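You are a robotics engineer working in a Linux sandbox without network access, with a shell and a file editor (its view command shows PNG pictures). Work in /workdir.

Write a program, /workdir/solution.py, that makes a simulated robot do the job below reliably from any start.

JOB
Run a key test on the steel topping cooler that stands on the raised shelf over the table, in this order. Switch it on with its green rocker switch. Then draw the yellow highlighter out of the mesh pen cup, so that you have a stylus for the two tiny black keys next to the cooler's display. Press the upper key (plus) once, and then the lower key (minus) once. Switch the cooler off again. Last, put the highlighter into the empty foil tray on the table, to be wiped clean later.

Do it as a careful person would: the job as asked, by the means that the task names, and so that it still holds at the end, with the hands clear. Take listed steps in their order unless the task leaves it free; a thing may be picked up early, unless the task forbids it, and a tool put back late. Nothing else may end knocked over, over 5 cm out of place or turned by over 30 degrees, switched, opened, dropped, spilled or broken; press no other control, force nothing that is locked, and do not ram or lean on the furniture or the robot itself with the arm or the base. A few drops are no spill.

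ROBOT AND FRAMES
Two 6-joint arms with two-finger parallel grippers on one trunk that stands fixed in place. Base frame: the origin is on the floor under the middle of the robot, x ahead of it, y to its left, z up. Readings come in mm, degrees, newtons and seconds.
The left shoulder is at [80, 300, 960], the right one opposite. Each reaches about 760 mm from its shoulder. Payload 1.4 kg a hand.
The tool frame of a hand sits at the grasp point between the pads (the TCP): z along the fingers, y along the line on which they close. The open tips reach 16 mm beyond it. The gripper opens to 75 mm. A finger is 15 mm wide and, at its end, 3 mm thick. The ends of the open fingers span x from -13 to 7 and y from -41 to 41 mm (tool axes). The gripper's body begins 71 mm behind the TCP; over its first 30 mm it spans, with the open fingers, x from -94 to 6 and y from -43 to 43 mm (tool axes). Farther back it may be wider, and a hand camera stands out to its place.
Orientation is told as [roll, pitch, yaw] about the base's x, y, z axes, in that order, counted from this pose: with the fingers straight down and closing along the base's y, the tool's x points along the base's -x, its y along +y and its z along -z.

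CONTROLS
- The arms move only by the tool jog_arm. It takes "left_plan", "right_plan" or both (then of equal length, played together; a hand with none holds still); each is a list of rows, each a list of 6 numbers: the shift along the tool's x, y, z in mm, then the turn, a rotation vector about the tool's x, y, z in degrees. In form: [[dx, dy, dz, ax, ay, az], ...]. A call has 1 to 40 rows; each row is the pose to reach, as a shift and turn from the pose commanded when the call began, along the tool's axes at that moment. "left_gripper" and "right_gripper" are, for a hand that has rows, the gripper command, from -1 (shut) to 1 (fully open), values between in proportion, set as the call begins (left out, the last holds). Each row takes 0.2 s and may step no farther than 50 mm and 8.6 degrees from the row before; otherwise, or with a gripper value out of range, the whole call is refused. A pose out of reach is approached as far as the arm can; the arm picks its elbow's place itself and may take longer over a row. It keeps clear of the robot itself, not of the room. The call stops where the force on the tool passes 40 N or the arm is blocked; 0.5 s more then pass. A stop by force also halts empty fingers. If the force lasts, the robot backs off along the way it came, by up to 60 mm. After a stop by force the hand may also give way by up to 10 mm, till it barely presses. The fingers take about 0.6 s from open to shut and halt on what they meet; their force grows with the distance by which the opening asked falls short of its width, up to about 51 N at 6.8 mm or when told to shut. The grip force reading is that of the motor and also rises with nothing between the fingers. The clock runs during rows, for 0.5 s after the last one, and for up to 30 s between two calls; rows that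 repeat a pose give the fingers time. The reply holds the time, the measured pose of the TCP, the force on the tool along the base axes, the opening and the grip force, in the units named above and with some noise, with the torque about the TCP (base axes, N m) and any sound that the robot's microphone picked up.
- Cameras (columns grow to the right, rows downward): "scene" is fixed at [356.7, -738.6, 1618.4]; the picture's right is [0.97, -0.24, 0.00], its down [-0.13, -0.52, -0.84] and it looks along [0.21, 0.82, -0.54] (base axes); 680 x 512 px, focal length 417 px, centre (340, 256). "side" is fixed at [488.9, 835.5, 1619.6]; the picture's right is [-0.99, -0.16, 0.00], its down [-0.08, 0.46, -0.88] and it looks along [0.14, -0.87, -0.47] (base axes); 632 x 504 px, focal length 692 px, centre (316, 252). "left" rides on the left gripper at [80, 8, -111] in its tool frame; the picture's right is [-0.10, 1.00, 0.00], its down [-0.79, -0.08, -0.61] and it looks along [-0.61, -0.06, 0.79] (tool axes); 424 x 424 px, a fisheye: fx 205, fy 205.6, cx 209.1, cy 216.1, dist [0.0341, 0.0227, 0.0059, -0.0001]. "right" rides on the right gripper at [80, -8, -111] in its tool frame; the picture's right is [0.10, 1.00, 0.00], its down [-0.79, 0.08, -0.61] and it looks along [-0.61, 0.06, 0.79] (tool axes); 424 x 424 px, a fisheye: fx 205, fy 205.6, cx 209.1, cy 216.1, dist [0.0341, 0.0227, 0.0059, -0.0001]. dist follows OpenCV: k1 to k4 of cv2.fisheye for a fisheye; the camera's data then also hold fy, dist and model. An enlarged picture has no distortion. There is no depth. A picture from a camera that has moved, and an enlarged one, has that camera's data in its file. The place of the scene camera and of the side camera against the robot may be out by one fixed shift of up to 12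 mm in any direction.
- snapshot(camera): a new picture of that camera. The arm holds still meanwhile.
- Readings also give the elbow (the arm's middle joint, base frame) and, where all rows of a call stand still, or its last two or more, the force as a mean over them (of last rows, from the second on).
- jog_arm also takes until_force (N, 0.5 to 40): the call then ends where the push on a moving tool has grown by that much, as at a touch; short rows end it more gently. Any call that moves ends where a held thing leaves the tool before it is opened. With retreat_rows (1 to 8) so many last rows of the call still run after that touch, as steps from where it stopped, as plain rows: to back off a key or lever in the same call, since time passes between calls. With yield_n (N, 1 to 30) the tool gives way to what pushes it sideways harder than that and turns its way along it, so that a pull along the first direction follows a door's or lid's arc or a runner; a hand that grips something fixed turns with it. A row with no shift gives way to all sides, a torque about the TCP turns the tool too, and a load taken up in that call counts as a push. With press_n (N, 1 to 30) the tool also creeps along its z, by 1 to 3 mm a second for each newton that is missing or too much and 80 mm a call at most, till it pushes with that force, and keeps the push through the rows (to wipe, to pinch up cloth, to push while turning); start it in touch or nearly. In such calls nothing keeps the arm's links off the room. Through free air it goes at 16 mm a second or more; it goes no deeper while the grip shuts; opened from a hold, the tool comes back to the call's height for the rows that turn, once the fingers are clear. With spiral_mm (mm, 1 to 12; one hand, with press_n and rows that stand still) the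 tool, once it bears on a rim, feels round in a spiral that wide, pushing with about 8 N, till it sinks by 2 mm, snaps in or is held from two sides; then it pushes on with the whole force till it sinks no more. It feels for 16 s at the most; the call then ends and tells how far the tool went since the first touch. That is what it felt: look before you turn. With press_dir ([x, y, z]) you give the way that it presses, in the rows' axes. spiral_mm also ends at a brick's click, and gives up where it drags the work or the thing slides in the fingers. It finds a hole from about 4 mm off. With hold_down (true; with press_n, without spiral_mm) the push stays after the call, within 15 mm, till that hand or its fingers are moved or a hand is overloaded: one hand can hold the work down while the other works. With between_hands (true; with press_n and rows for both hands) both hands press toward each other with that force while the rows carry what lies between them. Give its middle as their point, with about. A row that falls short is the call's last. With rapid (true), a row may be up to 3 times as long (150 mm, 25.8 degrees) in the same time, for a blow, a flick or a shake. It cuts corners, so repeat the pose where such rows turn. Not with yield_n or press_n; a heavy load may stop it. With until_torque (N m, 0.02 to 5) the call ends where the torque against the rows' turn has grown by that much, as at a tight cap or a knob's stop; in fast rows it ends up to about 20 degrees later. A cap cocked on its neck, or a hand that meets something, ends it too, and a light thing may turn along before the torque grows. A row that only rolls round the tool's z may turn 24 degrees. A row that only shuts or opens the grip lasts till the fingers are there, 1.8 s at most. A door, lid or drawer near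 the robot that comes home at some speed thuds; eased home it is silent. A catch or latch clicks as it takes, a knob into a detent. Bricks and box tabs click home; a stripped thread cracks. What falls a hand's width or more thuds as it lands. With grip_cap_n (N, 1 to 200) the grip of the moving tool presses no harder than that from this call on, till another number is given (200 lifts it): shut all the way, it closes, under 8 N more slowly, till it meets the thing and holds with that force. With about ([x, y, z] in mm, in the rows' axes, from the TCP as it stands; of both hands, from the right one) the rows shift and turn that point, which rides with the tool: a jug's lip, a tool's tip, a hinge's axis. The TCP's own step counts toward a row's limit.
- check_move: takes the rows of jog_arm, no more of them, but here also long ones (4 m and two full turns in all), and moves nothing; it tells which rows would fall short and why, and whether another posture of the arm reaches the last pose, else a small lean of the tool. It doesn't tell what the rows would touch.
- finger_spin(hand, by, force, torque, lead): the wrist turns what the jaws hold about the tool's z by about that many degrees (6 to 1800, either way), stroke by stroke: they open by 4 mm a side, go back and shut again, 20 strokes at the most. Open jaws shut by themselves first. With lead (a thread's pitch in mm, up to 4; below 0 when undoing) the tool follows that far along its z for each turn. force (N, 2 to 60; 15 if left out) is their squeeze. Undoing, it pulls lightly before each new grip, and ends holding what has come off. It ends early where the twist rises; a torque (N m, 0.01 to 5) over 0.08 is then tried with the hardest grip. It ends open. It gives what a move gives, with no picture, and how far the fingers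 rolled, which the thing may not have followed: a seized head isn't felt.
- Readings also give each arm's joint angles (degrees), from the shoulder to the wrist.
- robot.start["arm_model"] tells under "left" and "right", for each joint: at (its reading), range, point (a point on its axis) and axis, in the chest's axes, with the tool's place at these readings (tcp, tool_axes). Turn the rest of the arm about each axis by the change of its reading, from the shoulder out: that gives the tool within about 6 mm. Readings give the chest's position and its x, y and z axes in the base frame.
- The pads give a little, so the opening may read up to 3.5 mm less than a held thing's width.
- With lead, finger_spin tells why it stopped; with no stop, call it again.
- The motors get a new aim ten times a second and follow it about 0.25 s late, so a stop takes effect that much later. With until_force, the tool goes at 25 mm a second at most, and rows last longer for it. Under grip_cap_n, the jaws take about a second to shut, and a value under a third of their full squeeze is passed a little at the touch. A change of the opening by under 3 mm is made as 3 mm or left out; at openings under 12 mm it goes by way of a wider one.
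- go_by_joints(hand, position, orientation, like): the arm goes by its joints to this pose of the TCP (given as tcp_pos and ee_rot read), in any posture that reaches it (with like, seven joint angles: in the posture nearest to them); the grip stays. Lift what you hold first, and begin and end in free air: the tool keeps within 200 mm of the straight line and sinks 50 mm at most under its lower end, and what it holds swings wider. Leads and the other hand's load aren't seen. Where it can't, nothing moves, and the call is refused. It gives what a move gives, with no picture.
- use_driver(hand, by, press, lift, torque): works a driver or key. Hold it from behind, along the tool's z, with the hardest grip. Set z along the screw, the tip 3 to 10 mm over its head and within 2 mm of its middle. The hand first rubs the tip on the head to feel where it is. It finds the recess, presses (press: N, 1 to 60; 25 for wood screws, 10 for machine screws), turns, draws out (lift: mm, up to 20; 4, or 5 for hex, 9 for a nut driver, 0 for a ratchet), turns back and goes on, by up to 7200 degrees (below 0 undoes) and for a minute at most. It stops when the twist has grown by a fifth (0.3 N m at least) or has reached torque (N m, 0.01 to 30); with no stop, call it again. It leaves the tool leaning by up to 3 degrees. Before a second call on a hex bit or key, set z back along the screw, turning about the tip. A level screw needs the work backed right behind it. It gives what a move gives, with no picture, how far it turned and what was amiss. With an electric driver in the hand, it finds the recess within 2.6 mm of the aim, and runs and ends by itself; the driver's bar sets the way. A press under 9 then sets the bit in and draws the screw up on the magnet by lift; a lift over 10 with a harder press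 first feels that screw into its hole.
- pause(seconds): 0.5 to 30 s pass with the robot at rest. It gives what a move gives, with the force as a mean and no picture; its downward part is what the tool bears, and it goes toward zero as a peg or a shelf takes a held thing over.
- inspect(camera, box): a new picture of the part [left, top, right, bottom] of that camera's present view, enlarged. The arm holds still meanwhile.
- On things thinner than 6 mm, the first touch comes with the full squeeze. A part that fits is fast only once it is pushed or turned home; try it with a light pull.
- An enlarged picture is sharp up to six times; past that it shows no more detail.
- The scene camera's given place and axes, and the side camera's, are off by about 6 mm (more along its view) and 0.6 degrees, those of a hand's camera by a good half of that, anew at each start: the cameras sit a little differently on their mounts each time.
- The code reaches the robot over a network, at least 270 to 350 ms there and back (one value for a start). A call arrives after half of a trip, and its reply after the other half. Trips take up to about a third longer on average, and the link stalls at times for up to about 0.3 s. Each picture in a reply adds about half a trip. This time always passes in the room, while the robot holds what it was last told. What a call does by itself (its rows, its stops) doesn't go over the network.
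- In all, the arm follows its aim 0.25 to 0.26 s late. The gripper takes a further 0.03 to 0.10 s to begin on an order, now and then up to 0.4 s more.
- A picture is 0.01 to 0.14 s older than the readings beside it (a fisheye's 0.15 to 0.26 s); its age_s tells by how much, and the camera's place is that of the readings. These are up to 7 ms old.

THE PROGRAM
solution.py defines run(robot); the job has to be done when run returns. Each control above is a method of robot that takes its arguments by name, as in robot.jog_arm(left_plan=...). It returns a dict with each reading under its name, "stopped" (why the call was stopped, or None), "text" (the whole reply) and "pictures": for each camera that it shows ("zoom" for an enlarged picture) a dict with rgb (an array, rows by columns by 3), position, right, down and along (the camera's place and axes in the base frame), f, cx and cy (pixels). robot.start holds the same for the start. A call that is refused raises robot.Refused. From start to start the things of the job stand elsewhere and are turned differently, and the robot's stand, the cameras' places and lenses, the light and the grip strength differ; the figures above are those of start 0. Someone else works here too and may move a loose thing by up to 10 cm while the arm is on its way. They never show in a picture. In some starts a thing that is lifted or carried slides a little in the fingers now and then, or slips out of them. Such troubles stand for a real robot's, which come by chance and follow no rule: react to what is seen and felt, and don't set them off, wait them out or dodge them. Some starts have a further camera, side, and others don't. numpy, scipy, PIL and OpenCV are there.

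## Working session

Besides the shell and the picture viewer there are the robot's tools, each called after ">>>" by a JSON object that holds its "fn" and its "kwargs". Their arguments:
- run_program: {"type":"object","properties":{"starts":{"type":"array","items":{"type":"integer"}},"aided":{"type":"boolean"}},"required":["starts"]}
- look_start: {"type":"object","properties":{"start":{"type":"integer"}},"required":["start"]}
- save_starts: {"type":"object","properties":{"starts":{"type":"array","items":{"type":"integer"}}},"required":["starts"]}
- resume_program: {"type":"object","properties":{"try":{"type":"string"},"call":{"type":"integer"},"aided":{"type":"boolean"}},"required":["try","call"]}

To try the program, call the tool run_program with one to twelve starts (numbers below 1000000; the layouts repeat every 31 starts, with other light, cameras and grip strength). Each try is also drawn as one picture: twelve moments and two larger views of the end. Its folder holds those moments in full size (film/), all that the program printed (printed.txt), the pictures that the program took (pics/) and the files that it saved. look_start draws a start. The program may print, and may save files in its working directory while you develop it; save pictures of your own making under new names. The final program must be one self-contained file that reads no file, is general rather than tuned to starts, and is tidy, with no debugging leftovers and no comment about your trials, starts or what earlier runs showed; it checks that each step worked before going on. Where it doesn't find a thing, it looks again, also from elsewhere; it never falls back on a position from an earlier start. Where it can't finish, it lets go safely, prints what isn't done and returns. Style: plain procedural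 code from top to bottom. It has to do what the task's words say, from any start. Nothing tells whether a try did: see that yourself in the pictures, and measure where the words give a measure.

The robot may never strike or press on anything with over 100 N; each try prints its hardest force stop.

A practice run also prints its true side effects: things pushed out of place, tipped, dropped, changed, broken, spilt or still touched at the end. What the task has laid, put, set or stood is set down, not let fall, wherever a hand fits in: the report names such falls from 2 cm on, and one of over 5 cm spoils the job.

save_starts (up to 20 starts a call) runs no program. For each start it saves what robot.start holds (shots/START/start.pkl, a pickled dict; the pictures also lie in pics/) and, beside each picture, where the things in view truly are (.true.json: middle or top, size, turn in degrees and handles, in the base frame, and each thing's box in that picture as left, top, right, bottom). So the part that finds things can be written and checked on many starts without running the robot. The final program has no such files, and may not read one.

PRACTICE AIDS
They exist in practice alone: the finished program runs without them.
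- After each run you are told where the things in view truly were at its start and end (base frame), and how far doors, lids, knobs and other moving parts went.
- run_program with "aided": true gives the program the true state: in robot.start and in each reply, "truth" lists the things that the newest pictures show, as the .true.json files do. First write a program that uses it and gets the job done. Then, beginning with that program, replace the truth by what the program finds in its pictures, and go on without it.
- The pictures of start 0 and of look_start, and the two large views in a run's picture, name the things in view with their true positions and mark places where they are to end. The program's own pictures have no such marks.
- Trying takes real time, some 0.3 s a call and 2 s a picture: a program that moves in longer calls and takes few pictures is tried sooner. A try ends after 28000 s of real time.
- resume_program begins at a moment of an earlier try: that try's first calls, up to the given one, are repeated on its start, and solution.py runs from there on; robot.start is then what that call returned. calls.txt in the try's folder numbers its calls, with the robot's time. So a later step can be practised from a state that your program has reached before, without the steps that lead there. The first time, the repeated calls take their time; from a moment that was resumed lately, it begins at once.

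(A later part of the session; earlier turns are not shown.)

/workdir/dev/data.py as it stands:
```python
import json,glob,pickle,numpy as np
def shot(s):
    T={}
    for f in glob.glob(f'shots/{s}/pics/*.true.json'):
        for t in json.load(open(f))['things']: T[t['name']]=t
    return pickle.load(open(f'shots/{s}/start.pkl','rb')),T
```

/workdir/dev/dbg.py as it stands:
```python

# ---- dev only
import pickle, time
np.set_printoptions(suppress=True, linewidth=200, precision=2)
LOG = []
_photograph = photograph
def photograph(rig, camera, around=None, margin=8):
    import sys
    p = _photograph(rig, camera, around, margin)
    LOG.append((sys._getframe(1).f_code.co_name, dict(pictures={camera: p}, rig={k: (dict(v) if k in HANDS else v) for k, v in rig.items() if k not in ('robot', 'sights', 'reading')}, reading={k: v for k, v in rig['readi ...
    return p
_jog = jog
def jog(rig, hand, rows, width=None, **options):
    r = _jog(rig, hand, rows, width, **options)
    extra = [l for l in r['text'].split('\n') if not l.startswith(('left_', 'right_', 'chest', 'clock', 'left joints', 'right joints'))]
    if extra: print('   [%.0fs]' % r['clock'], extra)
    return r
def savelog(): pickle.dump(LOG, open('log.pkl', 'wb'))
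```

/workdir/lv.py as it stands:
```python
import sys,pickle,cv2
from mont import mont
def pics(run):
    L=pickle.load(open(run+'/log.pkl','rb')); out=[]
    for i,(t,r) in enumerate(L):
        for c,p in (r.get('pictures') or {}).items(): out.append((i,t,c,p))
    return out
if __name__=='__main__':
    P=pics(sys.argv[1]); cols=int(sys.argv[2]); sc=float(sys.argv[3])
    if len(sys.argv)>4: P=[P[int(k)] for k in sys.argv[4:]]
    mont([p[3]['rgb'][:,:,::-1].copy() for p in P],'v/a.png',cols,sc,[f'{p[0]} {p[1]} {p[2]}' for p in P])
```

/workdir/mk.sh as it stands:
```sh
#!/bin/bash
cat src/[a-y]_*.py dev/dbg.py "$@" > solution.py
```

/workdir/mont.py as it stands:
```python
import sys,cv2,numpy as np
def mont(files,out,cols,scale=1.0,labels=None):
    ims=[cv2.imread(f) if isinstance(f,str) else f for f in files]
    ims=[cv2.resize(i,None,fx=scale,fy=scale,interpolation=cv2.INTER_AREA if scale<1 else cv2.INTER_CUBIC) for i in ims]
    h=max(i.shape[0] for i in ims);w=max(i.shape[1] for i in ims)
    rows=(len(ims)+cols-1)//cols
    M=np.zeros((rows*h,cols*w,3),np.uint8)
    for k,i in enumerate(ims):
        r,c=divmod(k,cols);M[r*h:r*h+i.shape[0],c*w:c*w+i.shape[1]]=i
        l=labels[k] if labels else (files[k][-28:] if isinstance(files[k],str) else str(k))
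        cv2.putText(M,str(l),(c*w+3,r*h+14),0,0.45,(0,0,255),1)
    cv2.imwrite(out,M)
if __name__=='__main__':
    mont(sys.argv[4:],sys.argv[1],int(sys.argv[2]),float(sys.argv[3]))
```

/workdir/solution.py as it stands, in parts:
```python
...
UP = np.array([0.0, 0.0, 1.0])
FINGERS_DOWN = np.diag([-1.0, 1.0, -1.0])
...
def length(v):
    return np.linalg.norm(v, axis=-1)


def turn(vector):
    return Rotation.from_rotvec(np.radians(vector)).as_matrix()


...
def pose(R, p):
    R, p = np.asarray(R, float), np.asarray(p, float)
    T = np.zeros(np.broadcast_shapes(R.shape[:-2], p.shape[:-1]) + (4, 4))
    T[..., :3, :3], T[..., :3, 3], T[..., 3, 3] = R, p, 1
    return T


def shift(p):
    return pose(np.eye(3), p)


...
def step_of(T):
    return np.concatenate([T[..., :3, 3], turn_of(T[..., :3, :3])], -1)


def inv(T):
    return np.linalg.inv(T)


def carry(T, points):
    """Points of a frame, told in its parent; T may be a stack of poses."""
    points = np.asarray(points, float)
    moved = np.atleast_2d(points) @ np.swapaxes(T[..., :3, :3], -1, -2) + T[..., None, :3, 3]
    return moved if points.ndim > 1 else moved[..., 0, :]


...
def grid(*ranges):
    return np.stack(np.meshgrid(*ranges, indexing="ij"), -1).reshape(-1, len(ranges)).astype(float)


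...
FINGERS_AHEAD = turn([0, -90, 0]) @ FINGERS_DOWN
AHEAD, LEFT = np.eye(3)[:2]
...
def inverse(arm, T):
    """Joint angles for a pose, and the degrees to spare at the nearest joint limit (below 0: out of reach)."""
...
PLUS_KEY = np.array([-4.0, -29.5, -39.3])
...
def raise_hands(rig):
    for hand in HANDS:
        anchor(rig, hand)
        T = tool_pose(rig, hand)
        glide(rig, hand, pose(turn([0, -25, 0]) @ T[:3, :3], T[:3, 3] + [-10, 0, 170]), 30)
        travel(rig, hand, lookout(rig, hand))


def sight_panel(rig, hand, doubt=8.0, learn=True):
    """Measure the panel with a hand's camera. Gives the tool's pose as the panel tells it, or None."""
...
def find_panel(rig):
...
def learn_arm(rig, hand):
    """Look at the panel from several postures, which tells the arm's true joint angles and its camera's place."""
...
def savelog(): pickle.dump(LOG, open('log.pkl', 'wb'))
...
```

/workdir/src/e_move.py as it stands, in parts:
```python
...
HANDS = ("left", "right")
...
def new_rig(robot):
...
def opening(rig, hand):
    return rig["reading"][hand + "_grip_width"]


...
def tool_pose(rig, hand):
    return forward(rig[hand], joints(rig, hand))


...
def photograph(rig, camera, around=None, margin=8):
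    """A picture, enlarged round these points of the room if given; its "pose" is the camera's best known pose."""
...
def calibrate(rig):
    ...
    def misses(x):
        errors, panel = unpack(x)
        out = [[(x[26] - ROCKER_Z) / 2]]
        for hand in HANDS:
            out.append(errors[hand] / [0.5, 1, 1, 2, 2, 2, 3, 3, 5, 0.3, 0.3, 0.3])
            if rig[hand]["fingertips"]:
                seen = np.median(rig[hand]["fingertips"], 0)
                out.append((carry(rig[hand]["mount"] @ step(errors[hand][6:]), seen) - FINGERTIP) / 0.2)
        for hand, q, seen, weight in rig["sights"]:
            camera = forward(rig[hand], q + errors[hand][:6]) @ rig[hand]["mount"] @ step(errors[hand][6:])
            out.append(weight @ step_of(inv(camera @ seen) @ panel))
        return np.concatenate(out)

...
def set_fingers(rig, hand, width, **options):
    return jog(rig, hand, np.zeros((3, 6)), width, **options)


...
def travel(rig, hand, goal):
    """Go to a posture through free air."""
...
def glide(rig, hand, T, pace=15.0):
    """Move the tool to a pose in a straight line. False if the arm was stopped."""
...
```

```bash
cd /workdir
python3 - <<'E'
from lv import *
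P=pics('runs/006_start5'); z=[i for i,p in enumerate(P) if p[1]=='run']; print(z)
mont([P[i][3]['rgb'][:,:,::-1].copy() for i in (z[0]-2,z[0]-1,z[0],z[1])],'v/a.png',4)
E
```

```text
[19, 31]
```

View /workdir/v/a.png

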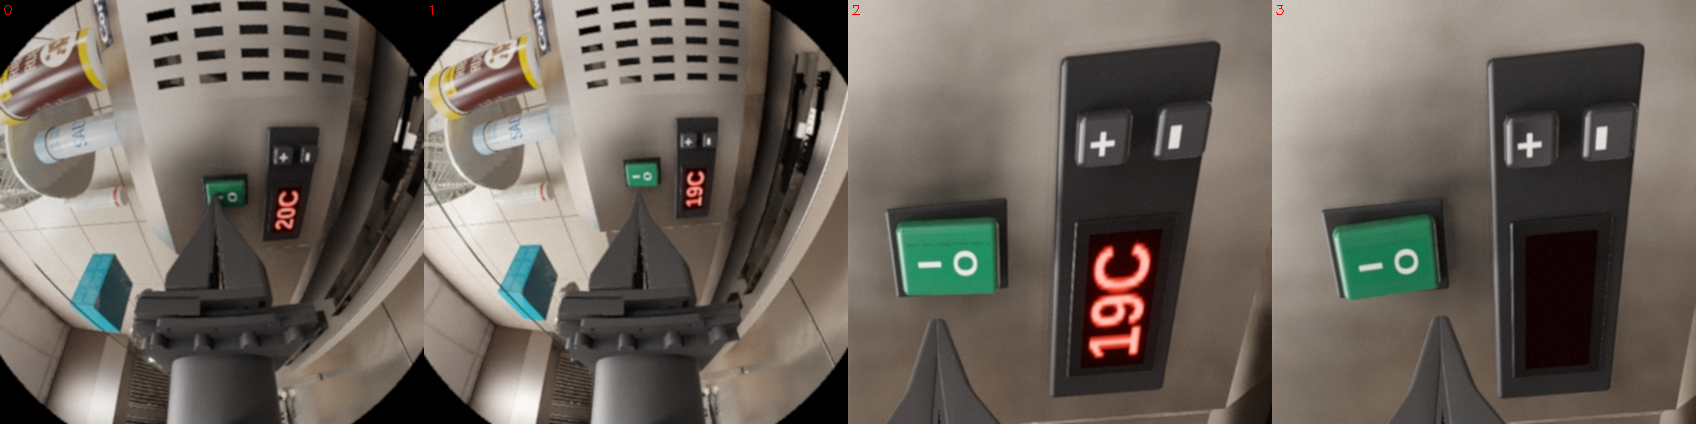

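```bash
cd /workdir
cat > t5.py <<'E'
exec(open('solution.py').read()); exec(open('dev/data.py').read())
class R: pass
for s in (0,1,2,3,4,5,11,13,20,22,25):
    r=R(); r.start,T=shot(s); rig=new_rig(r); h=T['highlighter']; hand='right' if s in(1,21,25) else 'left'
    pen=pose(turn(h['yaw']*UP)@turn([0,-17,0])@FINGERS_DOWN,h['centre']); o=[]
    for tw in (-20,0,20):
        A=np.arange(-60,90,2.); G=pen@pose(turn(tw*UP)@turn(-A[:,None]*LEFT),[0,0,-45]); ok=(inverse(rig[hand],G)[1]>10)&(inverse(rig[hand],shift(-110*pen[:3,2])@G)[1]>5)
        o.append((A[ok].min(),A[ok].max()) if ok.any() else None)
    print(s,[None if x is None else (int(x[0]),int(x[1])) for x in o])
E
python3 t5.py
cat > dev/e5.py <<'E'
def run(robot):
    rig=new_rig(robot); tr={x['name']:x for x in robot.start['truth']}
    try:
        raise_hands(rig); find_panel(rig)
        hand=min(HANDS,key=lambda h:length(rig[h]['foot']-rig['panel'][:3,3])); arm=rig[hand]; other=HANDS[hand=='left']
        learn_arm(rig,hand); print('panel',step_of(rig['panel']),len(rig['sights']),arm['offsets'],arm['mount_error'],len(arm['fingertips']))
        sw=tr['topping cooler power switch']; yaw=np.degrees(np.arctan2(-sw['axis'][0],sw['axis'][1])); D=rig['panel']@inv(pose(turn(yaw*UP),sw['centre']))
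        h=tr['highlighter']; pen=D@pose(turn(h['yaw']*UP)@turn([0,-17,0])@FINGERS_DOWN,h['centre']); rig['pen']=pen
        rig['cup']=carry(D,tr['mesh pen cup']['centre'])-49*UP
        A=np.arange(0,70,2.); G=pen@pose(turn(-A[:,None]*LEFT),[0,0,-45]); sp=inverse(arm,G)[1]; i=np.argmin(np.abs(A-15)+1000*(sp<15)); G=G[i]; print('a',A[i])
        box=lambda T:carry(T,grid([-15,15],[-15,15],[-62,62]))
        for sw_ in (-35,35):
            V=pose(turn(sw_*UP)@G[:3,:3],G[:3,3])@shift([-15,0,-90]); q,sp=inverse(arm,V)
            if sp>2: travel(rig,hand,q); photograph(rig,hand); photograph(rig,hand,box(pen))
        V=G@shift([0,0,-70]); travel(rig,hand,inverse(arm,V)[0]); photograph(rig,hand); photograph(rig,hand,box(pen))
        V=G@shift([0,0,-30]); glide(rig,hand,V); photograph(rig,hand); photograph(rig,hand,box(pen))
        set_fingers(rig,hand,40)
        glide(rig,hand,G); print('miss',step_of(inv(G)@tool_pose(rig,hand))); photograph(rig,hand,box(pen)); photograph(rig,'scene',box(pen)); photograph(rig,'side',box(pen))
        r=set_fingers(rig,hand,0); print(opening(rig,hand),r[hand+'_grasp_force']); rig['grasp']=inv(tool_pose(rig,hand))@pen
        photograph(rig,hand,box(pen))
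        glide(rig,hand,shift(-125*pen[:3,2]+20*rig['panel'][:3,0])@G); rig['holder']=hand; print(opening(rig,hand))
        held=lambda:box(tool_pose(rig,hand)@rig['grasp'])
        for c in (hand,other,'scene','side'): photograph(rig,c,held())
        P=rig['panel']; n=P[:3,0]; tip=carry(rig['grasp'],[0,0,59])
        for roll in (0,-45,-90):
            Rr=P[:3,:3]@FINGERS_AHEAD@turn(roll*UP)@rig['grasp'][:3,:3].T; T=pose(Rr,carry(P,PLUS_KEY+[-30,0,0])-Rr@tip); q,sp=inverse(arm,T); print(roll,q,sp)
            if sp>2:
                travel(rig,hand,q); print(sight_panel(rig,hand,learn=False) is not None)
                for c in (hand,'scene'): photograph(rig,c,held())
    finally:
        savelog()
E
sed -i 's/errors\[hand\] \/ \[0.5, 1, 1, 2, 2, 2/errors[hand] \/ [0.8, 1, 1, 2, 2, 2/' src/e_move.py; ./mk.sh dev/e5.py
```

```text
0 [(36, 82), (30, 82), (26, 82)]
1 [(0, 68), (0, 72), (-2, 74)]
2 [(58, 86), (44, 88), (40, 88)]
3 [(22, 80), (20, 80), (20, 80)]
4 [(0, 74), (0, 72), (2, 74)]
5 [(44, 82), (34, 82), (30, 84)]
11 [(48, 86), (38, 86), (36, 88)]
13 [(38, 84), (32, 84), (30, 84)]
20 [(56, 84), (42, 86), (38, 88)]
22 [(8, 64), (6, 74), (6, 74)]
25 [(-2, 58), (-2, 60), (-4, 74)]
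```

>>> {"fn": "run_program", "kwargs": {"starts": [5,4], "aided": true}}

```text
start 5: the program ran to its end; ended at 80 s after 55 calls; force stops 0; side effects: highlighter is still touched; picture: runs/007_start5/film.png
truly, at the start (base frame, mm): topping cooler power switch middle [750.0, 269.0, 1250.0], turned to -7.0 degrees (shut -7.0, open 7.0); highlighter middle [557.0, -28.0, 914.0], turned 2.0 degrees; topping cooler warmer key middle [748.0, 239.0, 1210.0], slid to -0.0 (shut 0.0, open 2.0); topping cooler colder key middle [748.0, 239.0, 1191.0], slid to -0.0 (shut 0.0, open 2.0); foil tray middle [592.0, -231.0, 871.0], turned 60.0 degrees; mesh pen cup middle [570.0, -25.0, 899.0], turned 2.0 degrees; pan divider bar middle [728.0, 299.0, 1115.0], turned 2.0 degrees
truly, at the end (base frame, mm): topping cooler power switch middle [750.0, 269.0, 1250.0], turned to -7.0 degrees (shut -7.0, open 7.0); highlighter middle [657.0, 235.0, 1208.0], turned 92.0 degrees; topping cooler warmer key middle [748.0, 239.0, 1210.0], slid to -0.0 (shut 0.0, open 2.0); topping cooler colder key middle [748.0, 239.0, 1191.0], slid to -0.0 (shut 0.0, open 2.0); foil tray middle [592.0, -231.0, 871.0], turned 60.0 degrees; pan divider bar middle [728.0, 299.0, 1115.0], turned 2.0 degrees; salt shaker middle [842.0, 228.0, 1407.0], turned -58.0 degrees; spice shaker middle [827.0, 152.0, 1415.0], turned -50.0 degrees; pan divider bar middle [719.0, 619.0, 1115.0], turned 1.0 degrees; mesh pen cup middle [538.0, -15.0, 899.0], turned 4.0 degrees
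truly, parts that move: topping cooler power switch turns from -7 (shut) to 7 (open) degrees: -7 at the start, -7 to -7 on the way, -7 at the end; topping cooler warmer key slides from 0 (shut) to 2 (open) mm: -0 at the start, -0 to -0 on the way, -0 at the end; topping cooler colder key slides from 0 (shut) to 2 (open) mm: -0 at the start, -0 to -0 on the way, -0 at the end
panel [ 743.22  273.15 1251.37    0.      0.      2.19] 6 [ 0.    0.29 -0.08  2.52  0.3  -2.63] [-3.25 -2.35 -1.16  0.18 -0.3  -0.06] 3
a 24.0
miss [-2.35 -0.81 -1.34  0.27 -0.35 -0.32]
13.0 49.4
13.0
0 [ 10.34  10.84 107.77 -53.6  101.01  -4.85] 34.40280158223047
True
-45 [ 13.01  10.62 104.91 -45.9  121.14  37.16] 42.10160281594052
True
-90 [ 14.07   8.91  96.91 -16.33 130.77  90.08] 27.919811263534157
True

start 4: the program ran to its end; ended at 83 s after 62 calls; force stops 0; side effects: highlighter is still touched; picture: runs/007_start4/film.png
truly, at the start (base frame, mm): topping cooler power switch middle [403.0, 762.0, 1250.0], turned to -7.0 degrees (shut -7.0, open 7.0); highlighter middle [443.0, 411.0, 914.0], turned 41.0 degrees; topping cooler warmer key middle [421.0, 738.0, 1210.0], slid to -0.0 (shut 0.0, open 2.0); topping cooler colder key middle [421.0, 738.0, 1191.0], slid to -0.0 (shut 0.0, open 2.0); foil tray middle [699.0, 296.0, 871.0], turned 138.0 degrees; mesh pen cup middle [451.0, 420.0, 899.0], turned 41.0 degrees
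truly, at the end (base frame, mm): topping cooler power switch middle [403.0, 762.0, 1250.0], turned to -7.0 degrees (shut -7.0, open 7.0); highlighter middle [352.0, 685.0, 1213.0], turned 123.0 degrees; topping cooler warmer key middle [421.0, 738.0, 1210.0], slid to -0.0 (shut 0.0, open 2.0); topping cooler colder key middle [421.0, 738.0, 1191.0], slid to -0.0 (shut 0.0, open 2.0); foil tray middle [699.0, 296.0, 871.0], turned 138.0 degrees; pan divider bar middle [367.0, 772.0, 1115.0], turned 42.0 degrees; salt shaker middle [501.0, 789.0, 1407.0], turned -19.0 degrees; spice shaker middle [537.0, 721.0, 1415.0], turned -11.0 degrees; pan divider bar middle [156.0, 1013.0, 1115.0], turned 41.0 degrees; mesh pen cup middle [452.0, 430.0, 899.0], turned 43.0 degrees
truly, parts that move: topping cooler power switch turns from -7 (shut) to 7 (open) degrees: -7 at the start, -7 to -7 on the way, -7 at the end; topping cooler warmer key slides from 0 (shut) to 2 (open) mm: -0 at the start, -0 to -0 on the way, -0 at the end; topping cooler colder key slides from 0 (shut) to 2 (open) mm: -0 at the start, -0 to -0 on the way, -0 at the end
panel [ 395.51  762.95 1251.21    0.      0.     41.59] 6 [-0.   -0.58  0.5   1.53  1.2   2.05] [ 2.87  0.63  0.24 -0.11  0.12  0.01] 1
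a 14.0
miss [-5.55 -2.3  -5.01  0.51 -1.07 -0.65]
13.2 54.0
13.2
0 [-62.59 -18.05 125.63 -34.31  68.61   6.44] 49.36762615986491
True
-45 [-63.14 -18.25 124.54 -28.31  78.97  48.75] 50.46317358950171
True
-90 [-63.46 -18.54 122.1  -14.77  83.69  90.65] 27.347509336186747
True
```

```bash
cd /workdir && ls -la . src dev runs && cat mk.sh && wc -l src/*.py
```

```text
.:
total 116
drwxr-xr-x  9 agent agent  4096 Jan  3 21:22 .
drwxr-xr-x 22 root  root   4096 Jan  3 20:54 ..
drwxr-xr-x  2 agent agent  4096 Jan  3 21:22 dev
-rw-r--r--  1 agent agent   498 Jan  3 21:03 lv.py
-rwxr-xr-x  1 agent agent    61 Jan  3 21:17 mk.sh
-rw-r--r--  1 agent agent   781 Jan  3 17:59 mont.py
drwxr-xr-x  2 agent agent  4096 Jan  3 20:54 pics
-rw-r--r--  1 agent agent   746 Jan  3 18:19 reach.py
drwxr-xr-x 14 agent agent  4096 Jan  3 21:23 runs
drwxr-xr-x 42 agent agent  4096 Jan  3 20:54 shots
-rw-r--r--  1 agent agent 34500 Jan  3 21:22 solution.py
drwxr-xr-x  2 agent agent  4096 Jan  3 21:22 src
drwxr-xr-x  3 agent agent  4096 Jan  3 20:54 start0
-rw-r--r--  1 agent agent   869 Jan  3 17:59 summ.py
-rw-r--r--  1 agent agent  2316 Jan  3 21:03 t1.py
-rw-r--r--  1 agent agent  1503 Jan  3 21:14 t2.py
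-rw-r--r--  1 agent agent  1878 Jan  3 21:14 t3.py
-rw-r--r--  1 agent agent   745 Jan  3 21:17 t4.py
-rw-r--r--  1 agent agent   641 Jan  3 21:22 t5.py
drwxr-xr-x  2 agent agent  4096 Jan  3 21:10 v

dev:
total 56
drwxr-xr-x 2 agent agent 4096 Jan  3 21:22 .
drwxr-xr-x 9 agent agent 4096 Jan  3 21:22 ..
-rw-r--r-- 1 agent agent 2103 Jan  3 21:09 cal2.py
-rw-r--r-- 1 agent agent 1727 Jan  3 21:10 cal3.py
-rw-r--r-- 1 agent agent 3443 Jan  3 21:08 cal_panel.py
-rw-r--r-- 1 agent agent  235 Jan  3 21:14 data.py
-rw-r--r-- 1 agent agent  886 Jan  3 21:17 dbg.py
-rw-r--r-- 1 agent agent 1669 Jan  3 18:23 e1.py
-rw-r--r-- 1 agent agent 2042 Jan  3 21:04 e2.py
-rw-r--r-- 1 agent agent 1965 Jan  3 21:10 e3.py
-rw-r--r-- 1 agent agent 2320 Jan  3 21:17 e4.py
-rw-r--r-- 1 agent agent 2476 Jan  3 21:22 e5.py
-rw-r--r-- 1 agent agent 4553 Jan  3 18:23 lib.py

runs:
total 56
drwxr-xr-x 14 agent agent 4096 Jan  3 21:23 .
drwxr-xr-x  9 agent agent 4096 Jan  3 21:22 ..
drwxr-xr-x  2 agent agent 4096 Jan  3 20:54 003_start0
drwxr-xr-x  4 agent agent 4096 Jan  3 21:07 004_start1
drwxr-xr-x  4 agent agent 4096 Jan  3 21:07 004_start2
drwxr-xr-x  4 agent agent 4096 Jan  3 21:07 004_start3
drwxr-xr-x  4 agent agent 4096 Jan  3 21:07 004_start30
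drwxr-xr-x  4 agent agent 4096 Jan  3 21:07 004_start4
drwxr-xr-x  4 agent agent 4096 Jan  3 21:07 004_start5
drwxr-xr-x  4 agent agent 4096 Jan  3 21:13 005_start5
drwxr-xr-x  4 agent agent 4096 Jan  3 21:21 006_start5
drwxr-xr-x  4 agent agent 4096 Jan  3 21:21 006_start9
drwxr-xr-x  4 agent agent 4096 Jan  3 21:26 007_start4
drwxr-xr-x  4 agent agent 4096 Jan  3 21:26 007_start5

src:
total 48
drwxr-xr-x 2 agent agent  4096 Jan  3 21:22 .
drwxr-xr-x 9 agent agent  4096 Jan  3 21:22 ..
-rw-r--r-- 1 agent agent  1877 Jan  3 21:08 a_geom.py
-rw-r--r-- 1 agent agent  4252 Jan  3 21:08 b_cam.py
-rw-r--r-- 1 agent agent  3170 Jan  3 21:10 c_arm.py
-rw-r--r-- 1 agent agent  6442 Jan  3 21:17 d_fit.py
-rw-r--r-- 1 agent agent 11950 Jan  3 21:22 e_move.py
-rw-r--r-- 1 agent agent  3447 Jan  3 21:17 f_panel.py
#!/bin/bash
cat src/[a-y]_*.py dev/dbg.py "$@" > solution.py
   75 src/a_geom.py
   93 src/b_cam.py
   60 src/c_arm.py
  120 src/d_fit.py
  263 src/e_move.py
   74 src/f_panel.py
  685 total
```

```bash
cd /workdir && cat src/a_geom.py src/b_cam.py src/c_arm.py
```

```text
import cv2
import numpy as np
from scipy import ndimage
from scipy.optimize import least_squares
from scipy.spatial.transform import Rotation

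# ---------------------------------------------------------------- geometry (mm, degrees)

UP = np.array([0.0, 0.0, 1.0])
FINGERS_DOWN = np.diag([-1.0, 1.0, -1.0])


def unit(v):
    v = np.asarray(v, float)
    return v / (np.linalg.norm(v, axis=-1, keepdims=True) + 1e-12)


def length(v):
    return np.linalg.norm(v, axis=-1)


def turn(vector):
    return Rotation.from_rotvec(np.radians(vector)).as_matrix()


def turn_of(R):
    return np.degrees(Rotation.from_matrix(R).as_rotvec())


def pose(R, p):
    R, p = np.asarray(R, float), np.asarray(p, float)
    T = np.zeros(np.broadcast_shapes(R.shape[:-2], p.shape[:-1]) + (4, 4))
    T[..., :3, :3], T[..., :3, 3], T[..., 3, 3] = R, p, 1
    return T


def shift(p):
    return pose(np.eye(3), p)


def step(d):
    """The pose of a shift d[:3] and a turn d[3:]."""
    d = np.asarray(d, float)
    return pose(turn(d[..., 3:]), d[..., :3])


def step_of(T):
    return np.concatenate([T[..., :3, 3], turn_of(T[..., :3, :3])], -1)


def inv(T):
    return np.linalg.inv(T)


def carry(T, points):
    """Points of a frame, told in its parent; T may be a stack of poses."""
    points = np.asarray(points, float)
    moved = np.atleast_2d(points) @ np.swapaxes(T[..., :3, :3], -1, -2) + T[..., None, :3, 3]
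    return moved if points.ndim > 1 else moved[..., 0, :]


def axes(z, y):
    """The orientation with this z axis and a y axis as near to y as can be."""
    z = unit(z)
    x = unit(np.cross(y, z))
    return np.stack([x, np.cross(z, x), z], -1)


def grid(*ranges):
    return np.stack(np.meshgrid(*ranges, indexing="ij"), -1).reshape(-1, len(ranges)).astype(float)


def angle(a, b):
    return np.degrees(np.arccos(np.clip(np.sum(unit(a) * unit(b), -1), -1, 1)))


# ---------------------------------------------------------------- pictures

def camera_pose(picture):
    R = np.c_[picture["right"], picture["down"], picture["along"]]
    return pose(Rotation.from_matrix(R).as_matrix(), picture["position"])


def fisheye_radius(picture, theta):
    k = picture["dist"]
    return theta * np.polyval([k[3], k[2], k[1], k[0], 1], theta ** 2)


def pixels(picture, points):
    """Where points of the camera's frame show (column, row)."""
    xy, z = points[..., :2], points[..., 2:]
    if picture.get("model") == "fisheye":
        r = length(xy)[..., None] + 1e-9
        xy = xy / r * fisheye_radius(picture, np.arctan2(r, z))
    else:
        xy = xy / np.maximum(z, 1e-3)
    return xy * [picture["f"], picture.get("fy", picture["f"])] + [picture["cx"] - 0.5, picture["cy"] - 0.5]


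def rays(picture, uv):
    """Unit directions, in the camera's frame, of these pixels."""
    xy = (np.asarray(uv, float) + 0.5 - [picture["cx"], picture["cy"]]) / [picture["f"], picture.get("fy", picture["f"])]
    r = length(xy)[..., None] + 1e-9
    if picture.get("model") == "fisheye":
        table = np.linspace(0, 1.6, 400)
        theta = np.interp(r, fisheye_radius(picture, table), table)
    else:
        theta = np.arctan(r)
    return np.concatenate([xy / r * np.sin(theta), np.cos(theta)], -1)


def inside(picture, uv, margin=2):
    rows, columns = picture["rgb"].shape[:2]
    return np.all((uv >= margin) & (uv <= [columns - 1 - margin, rows - 1 - margin]), -1)


def sample(image, uv):
    return ndimage.map_coordinates(image, [uv[..., 1], uv[..., 0]], order=1, mode="nearest")


def colours(picture, blur=0.7):
    return cv2.GaussianBlur(picture["rgb"].astype(np.float32), (0, 0), blur)


def brightness(picture, blur=0.7):
    return colours(picture, blur).mean(2)


def blobs(mask, least):
    """The connected patches of a mask as arrays of pixels, the largest first."""
    count, labels, stats, _ = cv2.connectedComponentsWithStats(mask.astype(np.uint8))
    order = sorted(range(1, count), key=lambda i: -stats[i, cv2.CC_STAT_AREA])
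    return [np.argwhere(labels == i)[:, ::-1] for i in order[:12] if stats[i, cv2.CC_STAT_AREA] >= least]


def outline(picture, T, parts, spacing=3.0, trim=0.0):
    """Points on the silhouettes of convex parts, their outward normals in the picture and their part numbers."""
    points, ahead, owner = [], [], []
    for number, part in enumerate(parts):
        seen = carry(T, part)
        flat = seen @ axes(seen.mean(0), [0.01, 1, 0])
        hull = cv2.convexHull((1000 * flat[:, :2] / flat[:, 2:]).astype(np.float32), returnPoints=False).ravel()
        ring = np.r_[hull, hull[0]]
        sides = length(np.diff(pixels(picture, seen[ring]), axis=0)) + 1e-9
        ends = np.r_[0, np.cumsum(sides)]
        at = np.arange(spacing / 2, ends[-1], max(spacing, ends[-1] / 400))
        side = np.searchsorted(ends, at) - 1
        keep = np.minimum(at - ends[side], ends[side + 1] - at) >= trim
        at, side = at[keep], side[keep]
        first, last = part[ring[side]], part[ring[side + 1]]
        points.append(first + (last - first) * ((at - ends[side]) / sides[side])[:, None])
        ahead.append(unit(last - first))
        owner.append(np.full(len(at), number))
    points, ahead = np.concatenate(points), np.concatenate(ahead)
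    tangent = unit(pixels(picture, carry(T, points + 0.05 * ahead)) - pixels(picture, carry(T, points)))
    return points, tangent[:, ::-1] * [1, -1], np.concatenate(owner)


def find_edges(image, uv, normals, reach):
    """Along each normal, the place where the image rises most steeply, and that rise."""
    offsets = np.arange(-reach - 1, reach + 1.01, 0.5)
    profile = sample(image, uv[:, None] + offsets[:, None] * normals[:, None])
    rise = ndimage.gaussian_filter1d(profile, 1.2, axis=1, order=1, mode="nearest") * 2
    best = 1 + np.argmax((rise * (1 - 0.3 * np.abs(offsets) / (reach + 1)))[:, 1:-1], 1)
    before, peak, after = (rise[np.arange(len(uv)), best + k] for k in (-1, 0, 1))
    fine = np.clip(0.5 * (before - after) / np.minimum(before - 2 * peak + after, -1e-6), -1, 1)
    return uv + (offsets[best] + 0.5 * fine)[:, None] * normals, np.where(np.abs(offsets[best]) <= reach, peak, 0)


# ---------------------------------------------------------------- the arms' kinematics

JOINTS = [0, 1, 3, 4, 5, 6]
FINGERS_AHEAD = turn([0, -90, 0]) @ FINGERS_DOWN
AHEAD, LEFT = np.eye(3)[:2]


def arm_geometry(start, hand):
    """The links as complex numbers (outward, up) in the arm's plane at zero joint angles."""
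    model, chest = start["arm_model"][hand], np.array(start["chest position"])
    q = np.array(model["at"])[JOINTS]
    point, axis = np.array(model["point"])[JOINTS] + chest, unit(np.array(model["axis"])[JOINTS])
    R = np.array(model["tool_axes"]).T
    wrist = point[5] + axis[5] * ((point[4] - point[5]) @ axis[5])
    outward = np.cross(axis[1], UP)
    links = np.diff([point[0], point[1], point[2], point[3], wrist], axis=0) @ (outward + 1j * UP)
    links = links * np.exp(1j * np.radians(np.r_[0, np.cumsum(q[1:4])]))
    swing_axis = turn(axis[1] * (q[1:4].sum() - 90)) @ UP
    signs = np.sign([axis[0] @ UP, 1, 1, 1, axis[4] @ swing_axis, axis[5] @ R[:, 2]])
    limits = np.array(model["range"], float)[JOINTS]
    limits[2, 0] = np.degrees(np.angle(links[2] / links[1]))
    return dict(foot=point[0], links=links, signs=signs, limits=limits, tcp=R.T @ (model["tcp"] + chest - wrist))


def skeleton(arm, q):
    """Shoulder, elbow and the two wrist points."""
    yaw = np.radians(q[..., 0] * arm["signs"][0])[..., None]
    pitch = np.concatenate([np.zeros_like(yaw), np.cumsum(q[..., 1:4], -1)], -1)
    plane = np.cumsum(arm["links"] * np.exp(-1j * np.radians(pitch)), -1)
    return arm["foot"] + np.stack([plane.real * np.cos(yaw), plane.real * np.sin(yaw), plane.imag], -1)


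def forward(arm, q):
    q = np.asarray(q, float)
    a = (q - [0, 0, 0, 0, 90, 0]) * arm["signs"]
    R = (turn(a[..., :1] * UP) @ turn((a[..., 1:4].sum(-1, keepdims=True) - 90) * LEFT)
         @ turn(a[..., 4:5] * UP) @ turn(a[..., 5:] * AHEAD) @ FINGERS_AHEAD)
    return pose(R, skeleton(arm, q)[..., 3, :] + R @ arm["tcp"])


def inverse(arm, T):
    """Joint angles for a pose, and the degrees to spare at the nearest joint limit (below 0: out of reach)."""
    R = T[..., :3, :3]
    wrist = T[..., :3, 3] - R @ arm["tcp"] - arm["foot"]
    yaw = np.degrees(np.arctan2(wrist[..., 1], wrist[..., 0]))
    M = turn(-yaw[..., None] * UP) @ R @ FINGERS_AHEAD.T
    pitch = np.degrees(np.arctan2(-M[..., 2, 0], M[..., 0, 0])) + 90
    swing = np.degrees(np.arcsin(np.clip(M[..., 1, 0], -1, 1)))
    roll = np.degrees(np.arctan2(-M[..., 1, 2], M[..., 1, 1]))
    shoulder, upper, fore, short = arm["links"]
    span = length(wrist[..., :2]) + 1j * wrist[..., 2] - shoulder - short * np.exp(-1j * np.radians(pitch))
    bend = np.arccos(np.clip((abs(span) ** 2 - abs(upper) ** 2 - abs(fore) ** 2) / (2 * abs(upper * fore)), -1, 1))
    elbow = bend + np.angle(fore / upper)
    lift = np.degrees(np.angle((upper + fore * np.exp(-1j * elbow)) / span))
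    elbow = np.degrees(elbow)
    q = np.stack([yaw, lift, elbow, pitch - lift - elbow, swing, roll], -1) * arm["signs"] + [0, 0, 0, 0, 90, 0]
    spare = np.minimum(q - arm["limits"][:, 0], arm["limits"][:, 1] - q).min(-1)
    return q, spare - np.maximum(abs(span) - abs(upper) - abs(fore), 0)
```

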